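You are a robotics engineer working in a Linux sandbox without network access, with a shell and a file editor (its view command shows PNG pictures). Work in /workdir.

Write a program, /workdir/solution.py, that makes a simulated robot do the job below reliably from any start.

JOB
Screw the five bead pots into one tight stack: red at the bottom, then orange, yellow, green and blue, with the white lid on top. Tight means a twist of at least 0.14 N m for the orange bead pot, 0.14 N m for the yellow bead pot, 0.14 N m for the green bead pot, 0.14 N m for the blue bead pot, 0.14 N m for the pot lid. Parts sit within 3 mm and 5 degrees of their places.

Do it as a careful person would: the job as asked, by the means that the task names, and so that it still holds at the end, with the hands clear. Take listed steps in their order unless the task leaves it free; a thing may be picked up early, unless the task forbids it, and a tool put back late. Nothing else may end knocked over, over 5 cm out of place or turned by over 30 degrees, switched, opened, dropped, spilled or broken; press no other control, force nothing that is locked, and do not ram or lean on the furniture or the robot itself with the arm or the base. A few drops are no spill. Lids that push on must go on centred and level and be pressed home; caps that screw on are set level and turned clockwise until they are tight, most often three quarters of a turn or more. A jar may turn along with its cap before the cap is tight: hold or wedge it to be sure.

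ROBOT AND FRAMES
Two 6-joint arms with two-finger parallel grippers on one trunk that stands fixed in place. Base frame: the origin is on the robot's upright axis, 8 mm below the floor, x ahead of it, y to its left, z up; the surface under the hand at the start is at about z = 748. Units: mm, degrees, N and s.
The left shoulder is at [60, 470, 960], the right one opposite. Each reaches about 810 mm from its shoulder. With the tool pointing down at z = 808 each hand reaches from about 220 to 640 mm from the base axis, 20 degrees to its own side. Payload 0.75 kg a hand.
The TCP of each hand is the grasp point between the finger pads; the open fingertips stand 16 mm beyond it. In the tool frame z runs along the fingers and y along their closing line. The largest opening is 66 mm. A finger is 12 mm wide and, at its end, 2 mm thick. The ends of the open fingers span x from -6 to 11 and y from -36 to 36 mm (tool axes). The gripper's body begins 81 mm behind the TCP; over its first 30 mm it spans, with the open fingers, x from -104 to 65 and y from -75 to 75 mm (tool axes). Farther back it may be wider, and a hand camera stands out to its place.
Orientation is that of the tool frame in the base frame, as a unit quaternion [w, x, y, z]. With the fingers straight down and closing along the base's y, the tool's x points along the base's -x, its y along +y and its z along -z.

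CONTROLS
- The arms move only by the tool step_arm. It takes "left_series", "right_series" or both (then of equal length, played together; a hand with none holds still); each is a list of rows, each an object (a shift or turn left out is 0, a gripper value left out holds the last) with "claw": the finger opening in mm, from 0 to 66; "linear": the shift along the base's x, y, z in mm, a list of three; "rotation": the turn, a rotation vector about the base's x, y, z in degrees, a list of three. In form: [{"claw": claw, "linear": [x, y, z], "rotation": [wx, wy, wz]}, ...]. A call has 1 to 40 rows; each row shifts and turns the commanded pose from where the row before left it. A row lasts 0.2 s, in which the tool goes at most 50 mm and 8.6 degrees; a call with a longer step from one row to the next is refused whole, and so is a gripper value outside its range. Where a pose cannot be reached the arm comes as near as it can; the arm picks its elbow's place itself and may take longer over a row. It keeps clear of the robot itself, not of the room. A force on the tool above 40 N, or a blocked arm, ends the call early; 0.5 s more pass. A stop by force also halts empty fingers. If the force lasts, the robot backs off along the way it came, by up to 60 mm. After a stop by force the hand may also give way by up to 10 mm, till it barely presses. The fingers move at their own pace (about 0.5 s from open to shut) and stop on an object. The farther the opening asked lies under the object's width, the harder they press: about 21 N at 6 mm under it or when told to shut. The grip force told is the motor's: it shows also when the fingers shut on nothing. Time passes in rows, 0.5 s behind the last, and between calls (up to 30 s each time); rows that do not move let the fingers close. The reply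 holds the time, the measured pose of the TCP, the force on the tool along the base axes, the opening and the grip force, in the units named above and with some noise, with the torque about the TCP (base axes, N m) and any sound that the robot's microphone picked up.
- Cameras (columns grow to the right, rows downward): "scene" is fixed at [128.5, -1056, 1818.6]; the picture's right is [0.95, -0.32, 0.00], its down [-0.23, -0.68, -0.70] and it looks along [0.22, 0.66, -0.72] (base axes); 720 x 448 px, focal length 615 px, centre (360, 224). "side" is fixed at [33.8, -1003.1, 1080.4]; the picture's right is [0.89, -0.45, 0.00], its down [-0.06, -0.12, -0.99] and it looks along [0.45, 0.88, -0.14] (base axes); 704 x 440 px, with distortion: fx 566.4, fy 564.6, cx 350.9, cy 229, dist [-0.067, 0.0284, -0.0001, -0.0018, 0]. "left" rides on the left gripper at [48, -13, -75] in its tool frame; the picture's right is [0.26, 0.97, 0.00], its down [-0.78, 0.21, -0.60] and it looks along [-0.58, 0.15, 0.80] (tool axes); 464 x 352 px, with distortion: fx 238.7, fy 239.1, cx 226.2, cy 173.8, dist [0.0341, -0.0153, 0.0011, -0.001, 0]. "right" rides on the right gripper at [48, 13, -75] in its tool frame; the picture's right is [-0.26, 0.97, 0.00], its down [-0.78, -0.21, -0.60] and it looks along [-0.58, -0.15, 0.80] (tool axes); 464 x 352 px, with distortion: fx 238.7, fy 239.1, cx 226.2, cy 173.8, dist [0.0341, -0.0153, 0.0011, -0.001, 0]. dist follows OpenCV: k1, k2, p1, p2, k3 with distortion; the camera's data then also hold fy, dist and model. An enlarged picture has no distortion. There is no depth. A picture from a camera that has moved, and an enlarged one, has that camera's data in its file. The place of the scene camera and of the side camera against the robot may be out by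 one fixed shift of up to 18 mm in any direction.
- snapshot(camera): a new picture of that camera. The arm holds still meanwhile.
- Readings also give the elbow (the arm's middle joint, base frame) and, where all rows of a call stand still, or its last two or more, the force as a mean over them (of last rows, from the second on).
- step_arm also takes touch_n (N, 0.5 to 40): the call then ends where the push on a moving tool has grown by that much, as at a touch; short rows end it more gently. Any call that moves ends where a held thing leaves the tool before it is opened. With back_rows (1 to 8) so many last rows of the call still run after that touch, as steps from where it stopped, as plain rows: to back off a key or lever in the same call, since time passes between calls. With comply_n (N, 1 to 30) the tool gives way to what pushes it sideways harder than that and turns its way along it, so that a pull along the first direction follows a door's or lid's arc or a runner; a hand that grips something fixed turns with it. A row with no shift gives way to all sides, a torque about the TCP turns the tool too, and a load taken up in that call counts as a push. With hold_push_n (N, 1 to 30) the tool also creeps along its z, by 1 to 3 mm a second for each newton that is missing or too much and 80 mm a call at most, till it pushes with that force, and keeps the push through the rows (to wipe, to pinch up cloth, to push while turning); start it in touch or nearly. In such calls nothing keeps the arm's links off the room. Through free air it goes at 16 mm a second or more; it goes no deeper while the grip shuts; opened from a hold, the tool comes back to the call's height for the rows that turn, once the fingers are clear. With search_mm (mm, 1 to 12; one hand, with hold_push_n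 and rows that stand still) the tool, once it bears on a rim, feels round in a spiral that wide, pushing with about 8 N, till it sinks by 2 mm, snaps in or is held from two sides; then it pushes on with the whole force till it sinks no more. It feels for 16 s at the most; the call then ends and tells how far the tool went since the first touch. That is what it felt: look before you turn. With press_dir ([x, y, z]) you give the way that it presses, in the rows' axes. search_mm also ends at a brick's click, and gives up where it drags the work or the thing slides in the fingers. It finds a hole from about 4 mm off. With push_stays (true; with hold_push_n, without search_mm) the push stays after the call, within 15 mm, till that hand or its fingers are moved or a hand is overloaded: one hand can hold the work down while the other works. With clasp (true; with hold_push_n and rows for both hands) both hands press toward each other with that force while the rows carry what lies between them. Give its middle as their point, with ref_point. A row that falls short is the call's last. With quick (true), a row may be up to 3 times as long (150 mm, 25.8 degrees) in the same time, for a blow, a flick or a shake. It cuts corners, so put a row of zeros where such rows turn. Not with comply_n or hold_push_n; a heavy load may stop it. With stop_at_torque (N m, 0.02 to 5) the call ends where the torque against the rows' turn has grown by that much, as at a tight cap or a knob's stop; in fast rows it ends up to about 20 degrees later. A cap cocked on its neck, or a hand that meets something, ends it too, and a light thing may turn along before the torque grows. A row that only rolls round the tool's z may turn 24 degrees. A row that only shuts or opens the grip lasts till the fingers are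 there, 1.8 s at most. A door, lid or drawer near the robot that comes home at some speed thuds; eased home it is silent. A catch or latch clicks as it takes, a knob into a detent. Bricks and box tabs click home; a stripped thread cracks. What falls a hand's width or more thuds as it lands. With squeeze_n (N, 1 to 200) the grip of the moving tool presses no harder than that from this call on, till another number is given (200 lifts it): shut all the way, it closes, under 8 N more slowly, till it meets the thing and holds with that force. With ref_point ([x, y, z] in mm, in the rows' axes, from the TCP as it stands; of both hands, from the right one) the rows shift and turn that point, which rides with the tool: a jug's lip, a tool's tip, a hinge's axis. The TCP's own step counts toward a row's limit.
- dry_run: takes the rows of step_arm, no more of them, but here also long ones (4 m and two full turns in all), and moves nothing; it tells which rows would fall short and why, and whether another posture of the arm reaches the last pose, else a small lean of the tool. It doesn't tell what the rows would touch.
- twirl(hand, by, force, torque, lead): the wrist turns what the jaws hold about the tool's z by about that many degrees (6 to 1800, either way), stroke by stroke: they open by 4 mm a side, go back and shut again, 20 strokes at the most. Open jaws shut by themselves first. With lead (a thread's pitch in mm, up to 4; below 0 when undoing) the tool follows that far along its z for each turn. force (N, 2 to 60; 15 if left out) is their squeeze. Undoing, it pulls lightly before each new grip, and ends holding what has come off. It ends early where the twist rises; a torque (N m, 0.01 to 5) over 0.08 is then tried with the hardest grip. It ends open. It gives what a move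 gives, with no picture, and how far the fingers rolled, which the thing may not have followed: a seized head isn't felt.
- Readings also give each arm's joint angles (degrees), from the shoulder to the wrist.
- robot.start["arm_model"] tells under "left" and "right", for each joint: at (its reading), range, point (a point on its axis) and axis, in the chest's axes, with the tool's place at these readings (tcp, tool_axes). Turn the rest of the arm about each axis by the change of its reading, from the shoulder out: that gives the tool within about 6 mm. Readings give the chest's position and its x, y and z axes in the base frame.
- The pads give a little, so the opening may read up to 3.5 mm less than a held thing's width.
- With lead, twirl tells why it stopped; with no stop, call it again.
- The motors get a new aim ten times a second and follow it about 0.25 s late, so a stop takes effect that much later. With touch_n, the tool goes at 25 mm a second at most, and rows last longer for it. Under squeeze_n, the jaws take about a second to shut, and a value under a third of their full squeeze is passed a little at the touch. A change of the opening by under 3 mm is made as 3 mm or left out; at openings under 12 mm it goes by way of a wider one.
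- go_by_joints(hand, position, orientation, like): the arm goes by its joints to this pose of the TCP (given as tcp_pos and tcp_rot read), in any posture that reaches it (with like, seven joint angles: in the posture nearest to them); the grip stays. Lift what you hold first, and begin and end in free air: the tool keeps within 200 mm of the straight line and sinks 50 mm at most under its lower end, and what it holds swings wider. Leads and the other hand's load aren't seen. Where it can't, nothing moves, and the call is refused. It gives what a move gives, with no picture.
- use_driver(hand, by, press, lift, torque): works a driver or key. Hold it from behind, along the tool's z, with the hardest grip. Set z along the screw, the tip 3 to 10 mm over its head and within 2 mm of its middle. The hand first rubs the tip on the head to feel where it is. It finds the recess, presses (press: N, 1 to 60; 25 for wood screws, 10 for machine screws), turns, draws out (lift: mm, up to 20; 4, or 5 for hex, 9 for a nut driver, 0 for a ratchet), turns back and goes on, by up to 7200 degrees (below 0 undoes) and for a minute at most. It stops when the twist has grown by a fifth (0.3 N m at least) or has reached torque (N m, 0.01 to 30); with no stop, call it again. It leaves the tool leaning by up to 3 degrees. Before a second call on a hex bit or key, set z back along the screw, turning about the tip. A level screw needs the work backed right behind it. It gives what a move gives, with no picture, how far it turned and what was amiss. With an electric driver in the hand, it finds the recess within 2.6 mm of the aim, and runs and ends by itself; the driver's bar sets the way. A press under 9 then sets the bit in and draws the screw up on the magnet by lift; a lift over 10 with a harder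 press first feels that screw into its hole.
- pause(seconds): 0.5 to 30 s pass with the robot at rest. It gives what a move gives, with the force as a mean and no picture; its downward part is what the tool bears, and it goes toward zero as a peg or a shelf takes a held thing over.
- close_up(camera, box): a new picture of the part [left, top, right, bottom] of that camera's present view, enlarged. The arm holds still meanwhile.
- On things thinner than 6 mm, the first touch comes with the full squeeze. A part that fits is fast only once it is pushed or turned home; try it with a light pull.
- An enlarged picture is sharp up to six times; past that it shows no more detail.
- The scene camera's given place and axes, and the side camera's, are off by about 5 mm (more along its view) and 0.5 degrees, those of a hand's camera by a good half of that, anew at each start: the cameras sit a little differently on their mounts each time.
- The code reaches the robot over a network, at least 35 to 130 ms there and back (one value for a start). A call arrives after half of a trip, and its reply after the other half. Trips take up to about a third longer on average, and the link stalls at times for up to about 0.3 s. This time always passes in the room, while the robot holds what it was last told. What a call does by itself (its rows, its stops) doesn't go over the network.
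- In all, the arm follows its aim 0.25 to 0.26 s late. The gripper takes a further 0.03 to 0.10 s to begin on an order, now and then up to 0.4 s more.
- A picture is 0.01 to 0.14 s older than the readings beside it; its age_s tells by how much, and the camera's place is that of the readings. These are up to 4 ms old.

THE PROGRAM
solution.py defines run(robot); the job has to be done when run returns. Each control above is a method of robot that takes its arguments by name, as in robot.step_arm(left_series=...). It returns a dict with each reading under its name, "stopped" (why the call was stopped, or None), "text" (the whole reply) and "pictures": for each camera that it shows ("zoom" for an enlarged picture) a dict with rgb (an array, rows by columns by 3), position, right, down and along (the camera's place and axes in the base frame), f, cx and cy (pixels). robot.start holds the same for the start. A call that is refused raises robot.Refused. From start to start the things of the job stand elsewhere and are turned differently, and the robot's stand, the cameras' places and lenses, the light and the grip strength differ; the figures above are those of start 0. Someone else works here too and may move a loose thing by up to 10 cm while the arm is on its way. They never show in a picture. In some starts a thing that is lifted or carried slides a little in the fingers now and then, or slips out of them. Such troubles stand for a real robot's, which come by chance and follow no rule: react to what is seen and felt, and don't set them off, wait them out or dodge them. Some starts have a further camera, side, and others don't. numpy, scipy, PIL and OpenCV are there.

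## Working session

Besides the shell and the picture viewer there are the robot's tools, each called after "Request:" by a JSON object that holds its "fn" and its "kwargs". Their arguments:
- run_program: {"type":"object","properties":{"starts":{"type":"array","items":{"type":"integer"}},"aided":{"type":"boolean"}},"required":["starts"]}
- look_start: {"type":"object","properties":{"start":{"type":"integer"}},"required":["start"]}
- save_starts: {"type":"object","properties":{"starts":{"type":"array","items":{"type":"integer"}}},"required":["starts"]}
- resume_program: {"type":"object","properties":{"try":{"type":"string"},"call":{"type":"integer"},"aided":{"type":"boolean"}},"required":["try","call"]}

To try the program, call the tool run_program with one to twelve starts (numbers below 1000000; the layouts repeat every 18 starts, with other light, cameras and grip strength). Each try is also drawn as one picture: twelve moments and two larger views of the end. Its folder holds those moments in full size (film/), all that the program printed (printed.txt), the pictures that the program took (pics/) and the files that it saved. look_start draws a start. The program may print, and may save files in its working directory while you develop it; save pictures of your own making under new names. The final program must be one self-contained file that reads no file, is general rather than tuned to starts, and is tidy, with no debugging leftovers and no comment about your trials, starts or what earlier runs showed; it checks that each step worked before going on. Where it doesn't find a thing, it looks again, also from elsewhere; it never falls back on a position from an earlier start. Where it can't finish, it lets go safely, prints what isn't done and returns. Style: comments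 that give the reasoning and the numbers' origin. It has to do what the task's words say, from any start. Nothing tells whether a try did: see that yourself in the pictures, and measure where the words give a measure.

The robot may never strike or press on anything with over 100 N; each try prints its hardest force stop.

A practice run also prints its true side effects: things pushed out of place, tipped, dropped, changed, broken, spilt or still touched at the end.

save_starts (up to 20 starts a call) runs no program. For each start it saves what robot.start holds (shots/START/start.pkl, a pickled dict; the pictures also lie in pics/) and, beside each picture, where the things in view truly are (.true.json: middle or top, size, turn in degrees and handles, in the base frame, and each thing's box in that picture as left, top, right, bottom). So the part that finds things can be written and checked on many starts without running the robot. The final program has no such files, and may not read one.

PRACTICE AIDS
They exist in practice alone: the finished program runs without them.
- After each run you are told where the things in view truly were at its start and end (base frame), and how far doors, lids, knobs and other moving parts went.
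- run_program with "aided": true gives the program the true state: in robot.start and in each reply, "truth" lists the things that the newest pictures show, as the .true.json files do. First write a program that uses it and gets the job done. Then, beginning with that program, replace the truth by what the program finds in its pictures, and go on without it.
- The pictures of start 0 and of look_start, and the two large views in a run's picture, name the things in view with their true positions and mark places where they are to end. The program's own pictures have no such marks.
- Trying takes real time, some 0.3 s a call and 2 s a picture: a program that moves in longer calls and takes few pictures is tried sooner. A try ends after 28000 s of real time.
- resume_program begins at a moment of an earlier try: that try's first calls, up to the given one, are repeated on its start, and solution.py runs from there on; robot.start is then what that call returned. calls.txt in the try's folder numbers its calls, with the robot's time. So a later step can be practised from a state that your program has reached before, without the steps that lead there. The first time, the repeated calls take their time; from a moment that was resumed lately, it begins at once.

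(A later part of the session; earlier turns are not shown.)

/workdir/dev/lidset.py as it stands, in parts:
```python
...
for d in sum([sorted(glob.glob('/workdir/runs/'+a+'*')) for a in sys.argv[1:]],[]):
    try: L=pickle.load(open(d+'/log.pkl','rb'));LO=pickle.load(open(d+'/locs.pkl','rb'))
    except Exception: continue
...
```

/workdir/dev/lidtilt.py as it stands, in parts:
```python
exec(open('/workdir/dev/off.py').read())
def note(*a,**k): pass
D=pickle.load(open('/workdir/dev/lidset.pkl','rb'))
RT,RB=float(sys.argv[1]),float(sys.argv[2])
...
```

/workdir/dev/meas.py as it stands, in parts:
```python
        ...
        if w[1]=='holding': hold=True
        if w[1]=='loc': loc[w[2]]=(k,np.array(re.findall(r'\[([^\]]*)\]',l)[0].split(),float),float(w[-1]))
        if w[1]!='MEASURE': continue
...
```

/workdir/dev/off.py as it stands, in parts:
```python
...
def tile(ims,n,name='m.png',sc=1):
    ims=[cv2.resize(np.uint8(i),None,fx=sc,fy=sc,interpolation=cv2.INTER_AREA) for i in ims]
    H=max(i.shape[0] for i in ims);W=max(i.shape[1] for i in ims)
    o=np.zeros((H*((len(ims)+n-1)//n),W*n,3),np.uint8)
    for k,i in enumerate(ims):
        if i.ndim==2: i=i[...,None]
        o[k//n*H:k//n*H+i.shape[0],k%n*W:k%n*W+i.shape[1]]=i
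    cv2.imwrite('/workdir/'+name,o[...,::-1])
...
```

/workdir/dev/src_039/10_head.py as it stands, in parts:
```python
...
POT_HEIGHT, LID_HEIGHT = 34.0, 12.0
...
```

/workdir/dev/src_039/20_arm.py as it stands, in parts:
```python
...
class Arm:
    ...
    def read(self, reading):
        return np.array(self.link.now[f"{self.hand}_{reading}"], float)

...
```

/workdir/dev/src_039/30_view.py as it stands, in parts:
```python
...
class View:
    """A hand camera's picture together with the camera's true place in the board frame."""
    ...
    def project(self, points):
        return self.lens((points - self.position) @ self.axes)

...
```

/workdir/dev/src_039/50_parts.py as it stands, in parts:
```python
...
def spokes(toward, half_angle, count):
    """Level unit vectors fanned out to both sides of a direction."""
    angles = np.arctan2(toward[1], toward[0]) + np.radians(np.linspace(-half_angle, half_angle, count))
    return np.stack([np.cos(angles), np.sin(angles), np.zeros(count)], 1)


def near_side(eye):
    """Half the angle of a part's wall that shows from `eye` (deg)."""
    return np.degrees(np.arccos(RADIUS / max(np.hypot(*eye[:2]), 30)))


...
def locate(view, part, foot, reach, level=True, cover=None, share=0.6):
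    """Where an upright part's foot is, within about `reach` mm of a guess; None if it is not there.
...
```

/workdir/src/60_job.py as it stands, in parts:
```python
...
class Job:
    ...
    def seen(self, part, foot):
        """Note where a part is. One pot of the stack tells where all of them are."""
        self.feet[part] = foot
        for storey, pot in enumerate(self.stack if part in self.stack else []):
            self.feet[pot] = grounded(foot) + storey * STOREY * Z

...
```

View /workdir/m.png

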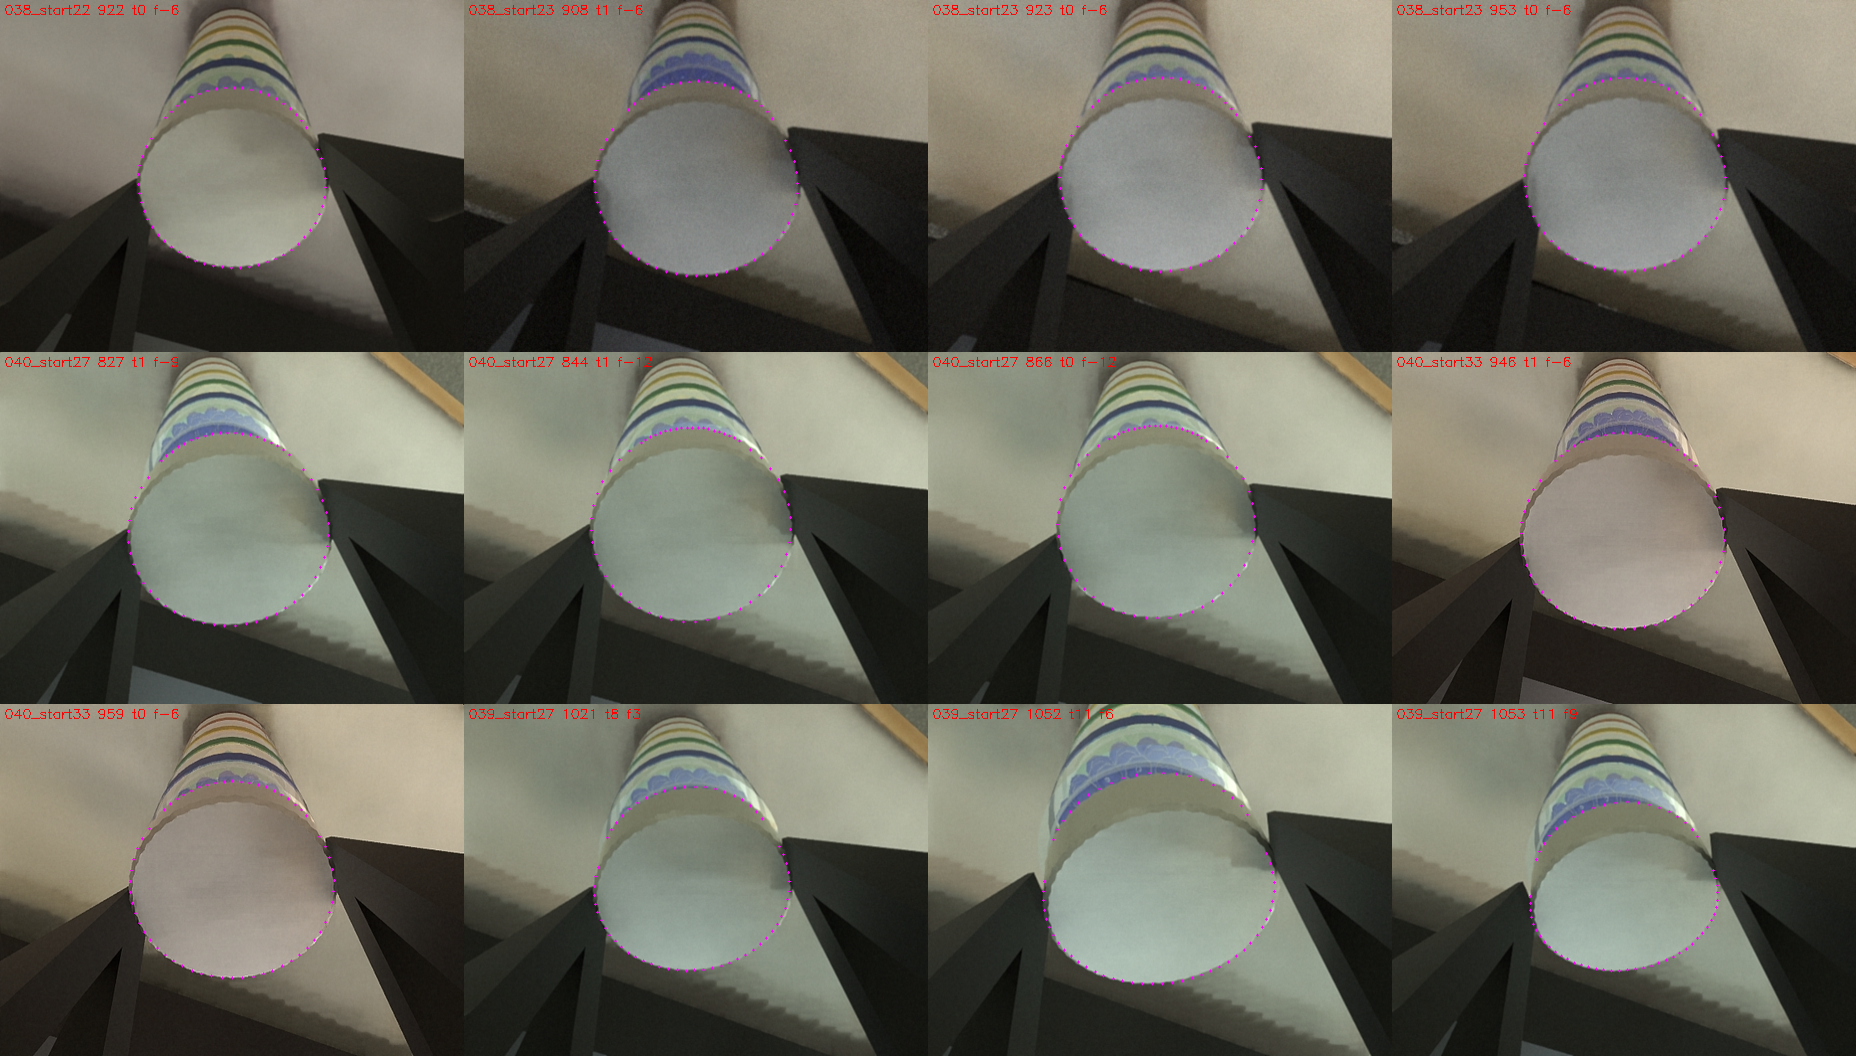

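```bash
cd /workdir && cat > dev/lidsil.py <<'EOF'
exec(open('/workdir/dev/off.py').read())
Q=[]
def note(*a,**k): Q.append(a[3])
D=pickle.load(open('/workdir/dev/lidset.pkl','rb'))
old=lid_outline
def mk(RT,RB,RS,ns,fr=0.9):
    def sil(eye):
        top,bottom=spokes(-eye,180-near_side(eye),40),spokes(eye,fr*near_side(eye),24)
        sides=np.repeat(spokes(eye,near_side(eye),2),ns,axis=0);h=np.tile(np.linspace(2,9,ns),2)[:,None]
        return np.concatenate([RT*top+LID_HEIGHT*Z,RB*bottom,RS*sides+h*Z]),-0.8*np.concatenate([top,bottom,sides])
    return sil
H={}
for r in {e['run'] for e in D}:
    N=open('/workdir/runs/%s/notes.txt'%r.replace('039','040')).read().split('\n')
    z=[float(re.findall(r'\[([^\]]*)\]',b)[0].split()[2]) for a,b in zip(N,N[1:]) if 'pick blue right' in a and 'loc blue' in b]
    H[r]=z[-1] if z and z[-1]>90 else None
for nm,f in [('old',old)]+[(a,mk(*eval(a))) for a in sys.argv[1:]]:
    lid_outline=f;seen={};E=[];C=[];QQ=[]
    for e in D:
        seen[e['run']]=seen.get(e['run'],0)+1
        if seen[e['run']]>3 and e['tilt']<2 or H[e['run']] is None or e['tilt'] is None: continue
        v=View.__new__(View);v.__dict__.update(e['v']);v.rgb=np.float32(v.rgb)
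        lid=locate(v,'lid',v.tcp+v.tool@[0,0,23],7,level=False,share=0);QQ.append(Q[-1])
        pot=locate(v,'blue',np.r_[(lid-e['true'])[:2],H[e['run']]],5,cover=lid,share=0)
        err=(lid-pot-e['true'])@v.tool
        (E if e['tilt']<3 else C).append(np.r_[err,e['tilt'],np.hypot(*(lid-pot)[:2])])
    E=np.array(E);print(nm,len(E),'mean',E[:,:3].mean(0),'sd',E[:,:3].std(0),'max',np.sort(np.hypot(E[:,0],E[:,1]))[-3:],'q',np.percentile(QQ,[0,5,50]))
    print('    ',' '.join('t%d:%.1f,%.1f'%(c[3],c[0],c[2]) for c in C),'cocked offs',np.round([c[4] for c in C[-3:]],1))
EOF
python3 dev/lidsil.py 24.6,24.6,25,0 24.3,25,25,0 24.3,25,25,4 24,25,25,4 24,24.6,24.6,4 23.6,24.8,24.8,4
```

```text
old 80 mean [-0.49  0.03  1.11] sd [0.53 0.43 0.66] max [1.53 1.72 2.11] q [0.84 0.89 0.99]
     t6:0.9,-2.0 t4:0.3,0.0 t3:0.1,1.9 t3:0.0,0.8 t7:0.4,-1.6 t6:0.5,-1.5 t3:1.6,0.9 t8:3.2,0.3 t11:4.1,-0.2 t11:3.5,0.4 cocked offs [0.3 1.2 1.8]
24.6,24.6,25,0 80 mean [0.13 0.07 0.43] sd [0.8  0.4  0.53] max [1.39 1.39 6.12] q [0.89 0.94 0.98]
     t6:0.5,-1.5 t4:0.4,0.0 t3:0.3,1.8 t3:0.0,0.8 t7:-0.2,-1.1 t6:0.0,-1.0 t3:1.6,0.9 t8:0.6,2.8 t11:1.4,2.5 t11:1.4,2.5 cocked offs [2.9 3.5 3.6]
24.3,25,25,0 80 mean [-0.27 -0.04  0.54] sd [0.41 0.39 0.57] max [1.41 1.5  1.67] q [0.89 0.94 0.98]
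     t6:0.1,-1.5 t4:-0.1,0.0 t3:-0.1,1.7 t3:-0.2,0.6 t7:-0.6,-1.1 t6:-0.2,-1.2 t3:1.3,0.7 t8:0.1,2.9 t11:0.9,2.8 t11:0.9,2.8 cocked offs [3.4 4.1 4.1]
24.3,25,25,4 80 mean [-0.27 -0.03  0.54] sd [0.4  0.39 0.56] max [1.33 1.57 1.67] q [0.9  0.94 0.99]
     t6:-0.0,-1.4 t4:-0.1,-0.0 t3:-0.1,1.6 t3:-0.1,0.5 t7:-0.7,-0.9 t6:-0.3,-1.1 t3:1.2,0.8 t8:0.2,2.9 t11:0.8,2.9 t11:0.9,2.7 cocked offs [3.4 4.2 4. ]
24,25,25,4 80 mean [-0.08  0.01 -0.08] sd [0.39 0.39 0.55] max [1.24 1.26 1.6 ] q [0.9  0.94 0.97]
     t6:0.4,-2.2 t4:0.2,-0.7 t3:0.0,1.1 t3:0.1,0.0 t7:-0.1,-2.0 t6:0.0,-2.0 t3:1.3,0.2 t8:0.4,2.1 t11:1.1,2.3 t11:1.1,2.1 cocked offs [3.2 3.9 3.9]
24,24.6,24.6,4 80 mean [ 0.32  0.12 -0.55] sd [0.8  0.4  0.56] max [1.33 1.41 5.96] q [0.9  0.94 0.99]
     t6:0.6,-2.4 t4:0.6,-1.0 t3:0.6,0.5 t3:0.7,-0.7 t7:-0.1,-2.0 t6:0.3,-2.1 t3:1.8,-0.2 t8:0.8,1.8 t11:1.5,1.8 t11:1.7,1.5 cocked offs [2.8 3.4 3.3]
23.6,24.8,24.8,4 80 mean [ 0.34  0.13 -1.14] sd [0.81 0.38 0.56] max [1.31 1.49 6.03] q [0.89 0.94 0.99]
     t6:0.9,-3.3 t4:0.7,-1.8 t3:0.5,0.0 t3:0.5,-1.1 t7:0.5,-3.1 t6:0.5,-3.1 t3:1.8,-0.9 t8:0.8,1.0 t11:1.5,1.3 t11:1.5,1.3 cocked offs [2.7 3.4 3.5]
```

```bash
cd /workdir && cat > dev/lidall.py <<'EOF'
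exec(open('/workdir/dev/off.py').read())
Q=[]
def note(*a,**k): Q.append((a[3],k['pts']))
def lid_outline(eye):
    top,bottom=spokes(-eye,180-near_side(eye),40),spokes(eye,0.9*near_side(eye),24)
    return np.concatenate([24*top+LID_HEIGHT*Z,25*bottom]),-0.8*np.concatenate([top,bottom])
rng=np.random.default_rng(0);R={};ims=[]
for d in sum([sorted(glob.glob('/workdir/runs/'+a+'*')) for a in sys.argv[1:]],[]):
    LO=pickle.load(open(d+'/locs.pkl','rb'))
    for k,a,vd,pts in LO:
        if a[1]!='lid': continue
        v=View.__new__(View);v.__dict__.update(vd);v.rgb=np.float32(v.rgb)
        held=((a[2]-v.tcp)@v.tool)[2]<40
        kind=('held' if held else 'free')+('_stack' if a[2][2]>100 else '_table' if a[2][0]<-110 else '_felt')
        g=a[2]+rng.normal(size=3)*[2,2,2*held]
        f=locate(v,'lid',g,7 if held else 12,level=not held,share=0)
        dd=np.linalg.norm(f-a[2]);R.setdefault(kind,[]).append((dd,a[3],Q[-1][0]))
        if dd>3 or Q[-1][0]<0.75:
            print(d[14:],k,kind,'%.1f %.2f %.2f'%R[kind][-1])
            im=np.uint8(v.rgb).copy()
            for P,c in((pts,(0,255,255)),(Q[-1][1],(255,0,255))):
                for u in v.project(P): cv2.circle(im,(int(round(u[0])),int(round(u[1]))),1,c,-1)
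            cv2.putText(im,'%s %d'%(d[14:],k),(4,14),0,.45,(255,0,0));ims.append(cv2.resize(im,(464,352),interpolation=cv2.INTER_AREA))
for k,r in R.items(): r=np.array(r);print(k,len(r),'d',np.percentile(r[:,0],[50,95]),'old',np.percentile(r[:,1],[0,5,50]),'new',np.percentile(r[:,2],[0,5,50]))
tile(ims[:12],4,sc=0.8)
EOF
python3 dev/lidall.py 031 032 034 035 038 040
```

```text
032_start0 831 free_stack 0.5 0.97 0.72
032_start4 992 free_stack 0.9 0.92 0.72
032_start4 1031 free_stack 1.0 0.61 0.70
034_start4 1088 held_stack 7.0 0.83 0.80
035_start0 1204 free_stack 1.0 0.84 0.70
035_start0 1250 free_stack 1.1 0.86 0.72
035_start0 1290 free_stack 1.0 0.83 0.67
035_start0 1298 free_stack 5.1 0.68 0.50
038_start21 1025 free_stack 0.8 0.71 0.69
free_felt 58 d [0.74 1.11] old [0.92 0.96 1.  ] new [0.95 0.97 1.  ]
held_felt 29 d [0.75 0.92] old [0.91 0.93 1.  ] new [0.91 0.98 1.  ]
held_table 29 d [0.66 0.9 ] old [0.79 0.82 0.91] new [0.78 0.86 0.94]
held_stack 169 d [1.42 1.94] old [0.74 0.85 0.97] new [0.75 0.92 0.98]
free_stack 215 d [0.7  0.97] old [0.61 0.84 0.95] new [0.5  0.78 0.95]
```

View /workdir/m.png

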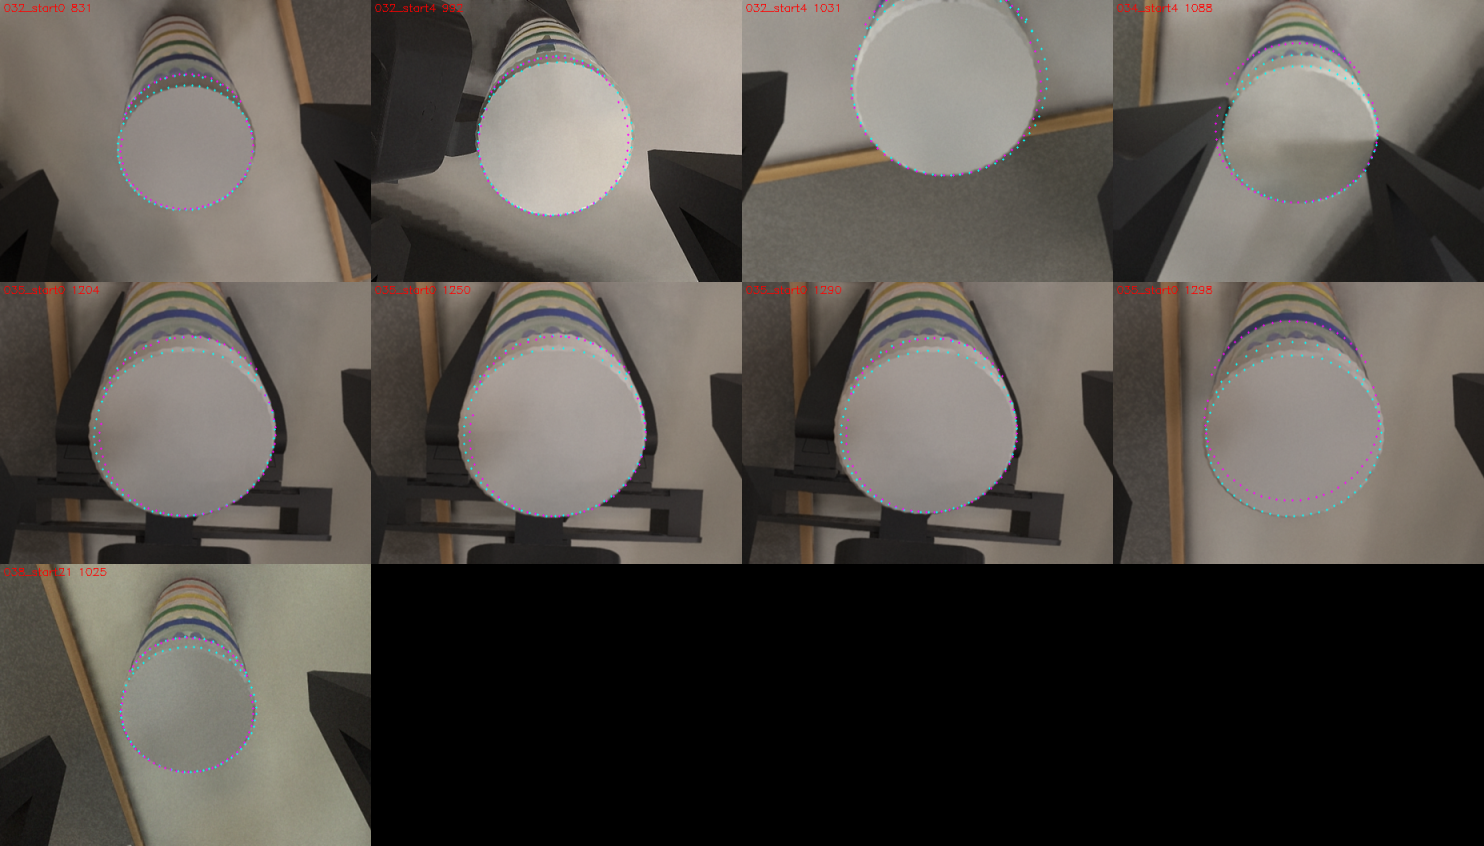

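```bash
cd /workdir && ls && cat build.sh final.sh && wc -l src/* && cat src/10_head.py src/20_arm.py
```

```text
__pycache__
build.sh
dev
final.sh
m.png
m_scene.png
m_side.png
mk.sh
mont.py
o.txt
pics
runs
shots
show.sh
solution.py
src
start0
summ.py
cat src/*.py dev/harness.py > solution.py; python3 -m py_compile solution.py
cat src/*.py | grep -v '^ *note(' > solution.py; python3 -m py_compile solution.py
   67 src/10_head.py
  329 src/20_arm.py
   75 src/30_view.py
  152 src/40_calib.py
  167 src/50_parts.py
  614 src/60_job.py
 1404 total
"""Screw five bead pots and their lid into one tight stack.

1. The hands lie millimetres and degrees from their readings, and a thread catches only within
   2 mm. So each arm first calibrates itself on the edge of the board's felt, seen from eight sides.
2. The red pot is stood on the table where both hands reach it from straight above.
3. Each further part is found by its colour, gripped, seen in the fingers, set level on the stack,
   seen to be centred, and screwed down clockwise while the hand presses the stack on the table.
4. The table's friction cannot prove a thread tight. So at last the other hand holds the red pot
   and the lid is turned to its stop: that twist passes through all five threads.

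A step that fails raises Trouble; the hand is then emptied, and the part is looked for afresh.
Units are mm, degrees, N and N m. Places are in the board's frame unless said otherwise: origin in
the middle of the felt, x away from the robot, z up. A part's "foot" is the middle of its underside.
"""
import copy
import itertools

import cv2
import numpy as np
from scipy.ndimage import gaussian_filter1d, uniform_filter1d
from scipy.optimize import differential_evolution, least_squares
from scipy.spatial.transform import Rotation

X, Y, Z = np.eye(3)
TOOL_DOWN = np.diag([-1.0, 1.0, -1.0])
OPEN = 66  # the fingers' largest opening

POTS = ("red", "orange", "yellow", "green", "blue")
PARTS = POTS + ("lid",)

# The kit's own measures: the parts' outer sizes, and finer ones read from enlarged pictures.
RADIUS = 25.0  # of pots and lid
POT_HEIGHT, LID_HEIGHT = 34.0, 12.0
BAND_HEIGHT = 10.0  # of the coloured ring round a pot's foot
STOREY = 28.2  # from foot to foot when screwed home
FELT_HALF = np.array([102.0, 272.0])
RIM_WIDTH = BOARD_HEIGHT = 8.0  # of the wood that shows round the felt


class Trouble(Exception):
    """A step did not work out."""


def name(part):
    return "lid" if part == "lid" else f"{part} pot"


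def height_of(part):
    return LID_HEIGHT if part == "lid" else POT_HEIGHT


def wrap(degrees):
    """The same angle between -180 and 180."""
    return (degrees + 180) % 360 - 180


def turn(axis, degrees):
    """Matrix of a turn about a unit axis."""
    return Rotation.from_rotvec(np.multiply(axis, degrees), degrees=True).as_matrix()


def flat_distance(a, b):
    return float(np.hypot(a[0] - b[0], a[1] - b[1]))


def unit(vectors):
    return vectors / np.linalg.norm(vectors, axis=-1, keepdims=True)


# --------------------------------------------------------------------------------------------- the arms

class Link:
    """The robot's controls, keeping the newest readings."""

    def __init__(self, robot):
        self.robot = robot
        self.now = dict(robot.start)

    def call(self, control, **arguments):
        try:
            reply = getattr(self.robot, control)(**arguments)
        except self.robot.Refused as refusal:
            raise Trouble(f"{control} was refused: {refusal}") from None
        self.now.update(reply)
        return reply


class Chain:
    """An arm's kinematics as its motors tell them: base frame, six angles in degrees."""

    USED = [0, 1, 3, 4, 5, 6]  # the third of the seven listed joints is fixed

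    def __init__(self, start, hand):
        model = start["arm_model"][hand]
        chest, axes = np.array(start["chest position"]), np.array(start["chest axes"])
        self.at = np.array(model["at"])[self.USED]
        self.limits = np.array(model["range"])[self.USED]
        self.points = chest + np.array(model["point"])[self.USED] @ axes
        self.axes = np.array(model["axis"])[self.USED] @ axes
        self.axes /= np.linalg.norm(self.axes, axis=1, keepdims=True)
        self.tcp = chest + np.array(model["tcp"]) @ axes
        self.tool = Rotation.from_matrix((np.array(model["tool_axes"]) @ axes).T).as_matrix()

    def forward(self, q):
        """Position and axes of the tool, and the Jacobian (per radian)."""
        rotation, shift = np.eye(3), np.zeros(3)
        axes, points = [], []
        for axis, point, step in zip(self.axes, self.points, turn(self.axes, (q - self.at)[:, None])):
            axes.append(rotation @ axis)
            points.append(rotation @ point + shift)
            shift = shift + rotation @ (point - step @ point)
            rotation = rotation @ step
        position = rotation @ self.tcp + shift
        jacobian = np.hstack([np.cross(axes, position - np.array(points)), axes]).T
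        return position, rotation @ self.tool, jacobian

    def inverse(self, position, axes, q):
        """Angles near q that give this pose, and how far they miss it (mm)."""
        weight = np.array([1, 1, 1, 200, 200, 200])  # a radian counts as the hand's length
        for _ in range(60):
            p, r, jacobian = self.forward(q)
            miss = np.r_[position - p, Rotation.from_matrix(axes @ r.T).as_rotvec()] * weight
            if np.linalg.norm(miss) < 1e-3:
                break
            j = jacobian * weight[:, None]
            step = np.linalg.solve(j.T @ j + 4 * np.eye(6), j.T @ miss)  # damped, for poses out of reach
            q = q + np.degrees(step) * min(1, 0.3 / np.abs(step).max())
        return q, np.linalg.norm(miss)


class Errors:
    """What separates an arm's readings from the truth, and where it finds the board."""

    # Expected sizes: offsets of the five joints after the waist (deg; the waist's merges with the
    # board's place), bending of shoulder and elbow under weight (deg), shift of the hand (mm), turn
    # of the camera on its mount (deg); then the board's x, y, z and yaw, which are all but free.
    SPREAD = np.array([1, 1, 3, 3, 3, 1.5, 1.5, 0.4, 0.4, 0.4, 0.3, 0.3, 0.3, 1e6, 1e6, 1e6, 1e6])

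    def __init__(self, values, mount_shift=(0, 0, 0)):
        self.values = values
        self.mount_shift, self.mount_turn = np.array(mount_shift), turn(values[10:13], 1)
        self.board, self.board_axes = values[13:16], turn(Z, values[16])

    def offsets(self, q):
        """True angles less read ones. The weight's levers are counted from a middling posture."""
        upper, fore = np.sin(np.radians([q[1], q[1] + q[2]]))
        offsets = np.r_[0, self.values[:5]]
        offsets[1:3] += self.values[5:7] * [upper + 0.7 * fore - 1.2, fore - 0.9]
        return offsets

    def to_board(self, position):
        return (position - self.board) @ self.board_axes

    def to_base(self, position):
        return self.board + self.board_axes @ position

    def tool_pose(self, chain, q):
        """The tool's true position and axes in the board frame."""
        position, axes, _ = chain.forward(q + self.offsets(q))
        return self.to_board(position + axes @ self.values[7:10]), self.board_axes.T @ axes


class Arm:
    """Moves one arm by its true pose in the board frame.

    A stance is (x, y, z, twist, lean): the TCP, the hand's clockwise turn seen from above (0 with
    its camera toward the shoulder) and how far the fingers lean away from the camera's side. The
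    fingers always close along a level line.

    The joints are soft and stick, so each is aimed past its goal by its sag and its friction.
    """

    # The robot's own figures, from how far the joints' readings trail their commands.
    FRICTION = np.array([0.28, 0.7, 0.35, 0.05, 0.08, 0.3])  # a joint stops this short (deg)
    STIFFNESS = np.array([43, 265, 227, 10.4, 37.1, 10.4])  # of the joints (N m per radian)
    CLOSE_ENOUGH = np.array([0.06, 0.07, 0.1, 0.2, 0.2, 0.3])  # each about 0.6 mm at the TCP

    def __init__(self, link, hand):
        self.link, self.hand = link, hand
        self.side = 1 if hand == "left" else -1
        self.chain = Chain(link.robot.start, hand)
        self.roll_sign = np.sign(self.chain.axes[5] @ self.chain.tool[:, 2])
        self.errors = Errors(np.zeros(len(Errors.SPREAD)))
        self.friction = np.tile(self.FRICTION, (3, 1))  # learnt as it goes; row 1 forward, row -1 back
        self.aim = None  # the joint angles last commanded
        self.stance = None
        self.whole_view = None  # the last picture that was not enlarged
        self.idle = 0  # the torque that the last joint's friction alone shows

    def read(self, reading):
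        return np.array(self.link.now[f"{self.hand}_{reading}"], float)

    def angles(self):
        """The joint angles, refined by the TCP's reading, which is told more finely."""
        axes = Rotation.from_quat(self.read("tcp_rot"), scalar_first=True).as_matrix()
        return self.chain.inverse(self.read("tcp_pos"), axes, self.read("joint angles")[Chain.USED])[0]

    def pose(self):
        return self.errors.tool_pose(self.chain, self.angles())

    def shoulder(self):
        return self.errors.to_board(self.chain.points[1])

    def heading(self, position):
        """Direction from the shoulder to a place (deg)."""
        out = position[:2] - self.shoulder()[:2]
        return np.degrees(np.arctan2(out[1], out[0]))

    def twist_toward(self, position, direction):
        """The twist at which the camera looks in a direction (deg from x), as far as the wrist allows."""
        return np.clip(wrap(self.heading(position) - direction), -160, 160)

    def park(self):
        """A place high up before the shoulder, out of the other arm's way."""
        return self.errors.to_board(np.array([280, 400 * self.side, 980]))

    def axes_at(self, stance):
        return turn(Z, self.heading(stance) - stance[3]) @ turn(Y, -stance[4]) @ TOOL_DOWN

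    def solve(self, stance, spare=0):
        """The angles to be read in a stance, or None unless it is in reach with `spare` degrees left over."""
        position = self.errors.to_base(stance[:3])
        if np.hypot(*position[:2]) < 240:  # the arm would meet the trunk
            return None
        out = position - self.chain.points[1]
        waist = np.degrees(np.arctan2(out[1], out[0])) * self.chain.axes[0, 2]
        pitch = 70 - stance[4] if stance[4] < 50 else -35  # a hand lying nearly flat bends the wrist back
        seed = np.array([waist, 35, 145 - stance[4] - pitch, 0, pitch, self.roll_sign * stance[3]])
        q, miss = self.chain.inverse(position, self.errors.board_axes @ self.axes_at(stance), seed)
        q = q - self.errors.offsets(q - self.errors.offsets(q))  # from true angles back to read ones
        inside = np.minimum(q - self.chain.limits[:, 0], self.chain.limits[:, 1] - q).min() > 2 + spare
        return q if miss < 0.1 and inside and q[2] > 15 + 4 * spare else None  # a straight elbow is singular

    def within_reach(self, stance):
        """This stance, if need be drawn toward the parking place until the arm reaches it."""
        for part in np.arange(0, 1, 0.02):
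            nearer = np.r_[stance[:2] + part * (self.park()[:2] - stance[:2]), stance[2:]]
            if self.solve(nearer, 2) is not None:
                break
        return nearer

    @staticmethod
    def sag(q):
        """What shoulder and elbow must be told in addition to bear the arm's weight (deg)."""
        return np.array([0, -0.5 - 1.25 * np.sin(np.radians(q[1])), -0.35, 0, 0, 0])

    def jump(self, aim):
        """Command these angles by go_by_joints, the one control that sets the aim absolutely."""
        position, axes, _ = self.chain.forward(aim)
        self.link.call("go_by_joints", hand=self.hand, position=position.tolist(),
                       orientation=Rotation.from_matrix(axes).as_quat(scalar_first=True).tolist(),
                       like=np.insert(aim, 2, 0).tolist())
        self.aim = aim

    def swing(self, position, twist, lean):
        """Go to a stance by the joints, which can change the wrist's posture. For free air only."""
        self.stance = np.r_[position, twist, lean].astype(float)
        q = self.solve(self.stance)
        if q is None:
            raise Trouble(f"the {self.hand} hand cannot reach {np.round(self.stance)}")
        self.jump(q + self.sag(q))

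    def take_stance(self):
        """Adopt the stance that the arm is in."""
        position, axes = self.pose()
        ahead = np.cross(axes[:, 1], Z)
        twist = self.heading(position) - np.degrees(np.arctan2(ahead[1], ahead[0]))
        self.stance = np.r_[position, wrap(twist), np.degrees(np.arcsin(axes[:, 2] @ ahead))]

    def drive(self, aims):
        """Command a series of joint angles, one a row."""
        poses = [self.chain.forward(q)[:2] for q in [self.aim, *aims]]
        rows = [{"linear": (p1 - p0).tolist(),
                 "rotation": Rotation.from_matrix(r1 @ r0.T).as_rotvec(degrees=True).tolist()}
                for (p0, r0), (p1, r1) in zip(poses, poses[1:])]
        self.aim = aims[-1]
        for first in range(0, len(rows), 40):  # the most that a call takes
            reply = self.link.call("step_arm", **{f"{self.hand}_series": rows[first:first + 40]})
            if reply["stopped"] or "out of reach" in reply["text"]:
                self.aim = self.angles()  # a stop leaves the robot's aim where the arm is
                self.take_stance()
                raise Trouble(f"the {self.hand} arm: {reply['stopped'] or 'out of reach'}")

    def follow(self, path):
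        """Make the joints pass through these angles, leading each by its friction."""
        start = last = self.angles()
        way, aims, joints = np.zeros(6, int), [], range(6)
        for q in path:
            moves = np.abs(q - last) > self.CLOSE_ENOUGH
            way[moves] = np.sign(q - last)[moves]
            lead = way * self.friction[way, joints]
            if not aims:  # take up the slack first
                aims.append(np.r_[(start + self.sag(start) + lead)[:3], self.aim[3:]])
            last = np.where(moves, q, last)
            aims.append(q + self.sag(q) + lead)
        self.drive(aims)
        # Short moves are the ones that must end well, so the leads are learnt from them.
        short = np.abs(last - start) < 1.5
        self.friction[way, joints] += 0.3 * short * way * np.clip(q - self.angles(), -0.3, 0.3)
        self.friction = np.clip(self.friction, 0.3 * self.FRICTION, 2 * self.FRICTION)
        # Left with its whole lead a joint would creep on at the next tremor. The jump also mends
        # the robot's own aim, which fast rows leave a few millimetres off.
        self.rest_at(self.aim - 0.7 * lead)

    def rest_at(self, aim):
        """Set an aim close by: absolutely if the robot allows it there, else by a row."""
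        try:
            self.jump(aim)
        except Trouble:
            note("REFUSED")
            self.drive([aim])

    def move(self, position, twist=None, lean=None, step=25.0):
        """Go straight to a stance, at most `step` mm a row, easing in and out."""
        goal = np.r_[position, self.stance[3] if twist is None else twist,
                     self.stance[4] if lean is None else lean]
        way = goal - self.stance
        length, angle = np.linalg.norm(way[:3]), np.hypot(*way[3:])
        # 8 degrees a row at most, of which the waist's swing takes up to one for every 4 mm.
        parts = np.linspace(0, 1, int(1.5 * max(length / step, (angle + length / 4) / 8)) + 3)[1:]
        path = [self.solve(self.stance + way * t * t * (3 - 2 * t)) for t in parts]
        if any(q is None for q in path):
            raise Trouble(f"the {self.hand} hand cannot reach {np.round(goal)}")
        self.stance = goal
        self.follow(path)

    def settle(self, position, step=4.0):
        """Move, and again until the miss is down to the wrist's tremor of about 1 mm."""
        for attempt in range(8):
            self.move(position, step=step)
            miss = position - self.pose()[0]
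            if attempt and np.linalg.norm(miss) > 6:  # more than sticking joints explain
                raise Trouble(f"something is in the {self.hand} hand's way")
            if np.hypot(*miss[:2]) < 1.2 and abs(miss[2]) < 1.0:
                break
        note("settle", attempt, self.pose()[0] - position, np.degrees(self.pose()[1][:2, 2]))

    def press_lead(self, q, force):
        """By how much the aims must lead the joints to press straight down, with no sideways push."""
        return np.degrees(-force * self.chain.forward(q)[2][2] / 1000 / self.STIFFNESS)

    def press(self, force):
        """Bear down where the hand is now; a force of 0 relaxes the arm."""
        q = self.angles()
        self.drive(list(np.linspace(self.aim, q + self.sag(q) + self.press_lead(q, force), 6)[1:]))
        if force > 5:
            # The arm gives under the load and bends the wrist, which would drag the stack along.
            q = self.angles()
            missing = np.clip(force - self.read("ft_force")[2], -10, 10)
            self.drive([np.r_[(self.aim + self.press_lead(q, missing))[:3], (q + self.press_lead(q, force))[3:]]])
        self.stance[:3] = self.pose()[0]

    def roll(self, degrees):
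        """Turn the last joint alone, clockwise seen from above, 15 degrees a row."""
        goal = self.aim + np.r_[np.zeros(5), self.roll_sign * degrees]
        self.stance[3] += degrees
        self.drive(list(np.linspace(self.aim, goal, int(abs(degrees) / 15) + 2)[1:]))

    def torques(self, count=5):
        """The twist against a clockwise turn, and the bending moment. Means, as a reading scatters by 0.03 N m."""
        readings = []
        for _ in range(count):
            self.link.call("pause", seconds=0.5)
            readings.append(self.read("moment"))
        moment = np.mean(readings, axis=0)
        return moment[2] - self.idle, np.hypot(*moment[:2])

    def grip(self, opening):
        self.link.call("step_arm", **{f"{self.hand}_series": [{"claw": opening}]})

    def holds(self):
        """Whether the fingers have stopped on something as wide as a part."""
        return abs(self.read("gripper_width") - 2 * RADIUS) < 8

    def look(self, box=None):
        """A picture of the hand's camera, or an enlarged part of it."""
        if box is None:
            picture = self.link.call("snapshot", camera=self.hand)["pictures"][self.hand]
        else:
            picture = self.link.call("close_up", camera=self.hand, box=box)["pictures"]["zoom"]
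        view = View(picture, self.chain, self.angles(), self.errors)
        if box is None:
            self.whole_view = view
        return view

    def zoom(self, *feet):
        """An enlarged picture of parts that stand at these places, with 7 mm to spare round them."""
        view = copy.copy(self.whole_view)
        view.q = self.angles()
        view.place(self.errors)
        pixels = view.project(np.concatenate([foot + 32 * spokes(X, 165, 12) + z * Z
                                              for foot in feet for z in (0, STOREY)]))
        low, high = np.maximum(pixels.min(0), 0), np.minimum(pixels.max(0), view.size)
        size = view.size // 8 * np.clip(np.ceil(8 * np.max((high - low) / view.size)), 3, 7)
        corner = np.clip((low + high - size) // 2, 0, view.size - size)
        return self.look([int(v) for v in (*corner, *(corner + size))])
```

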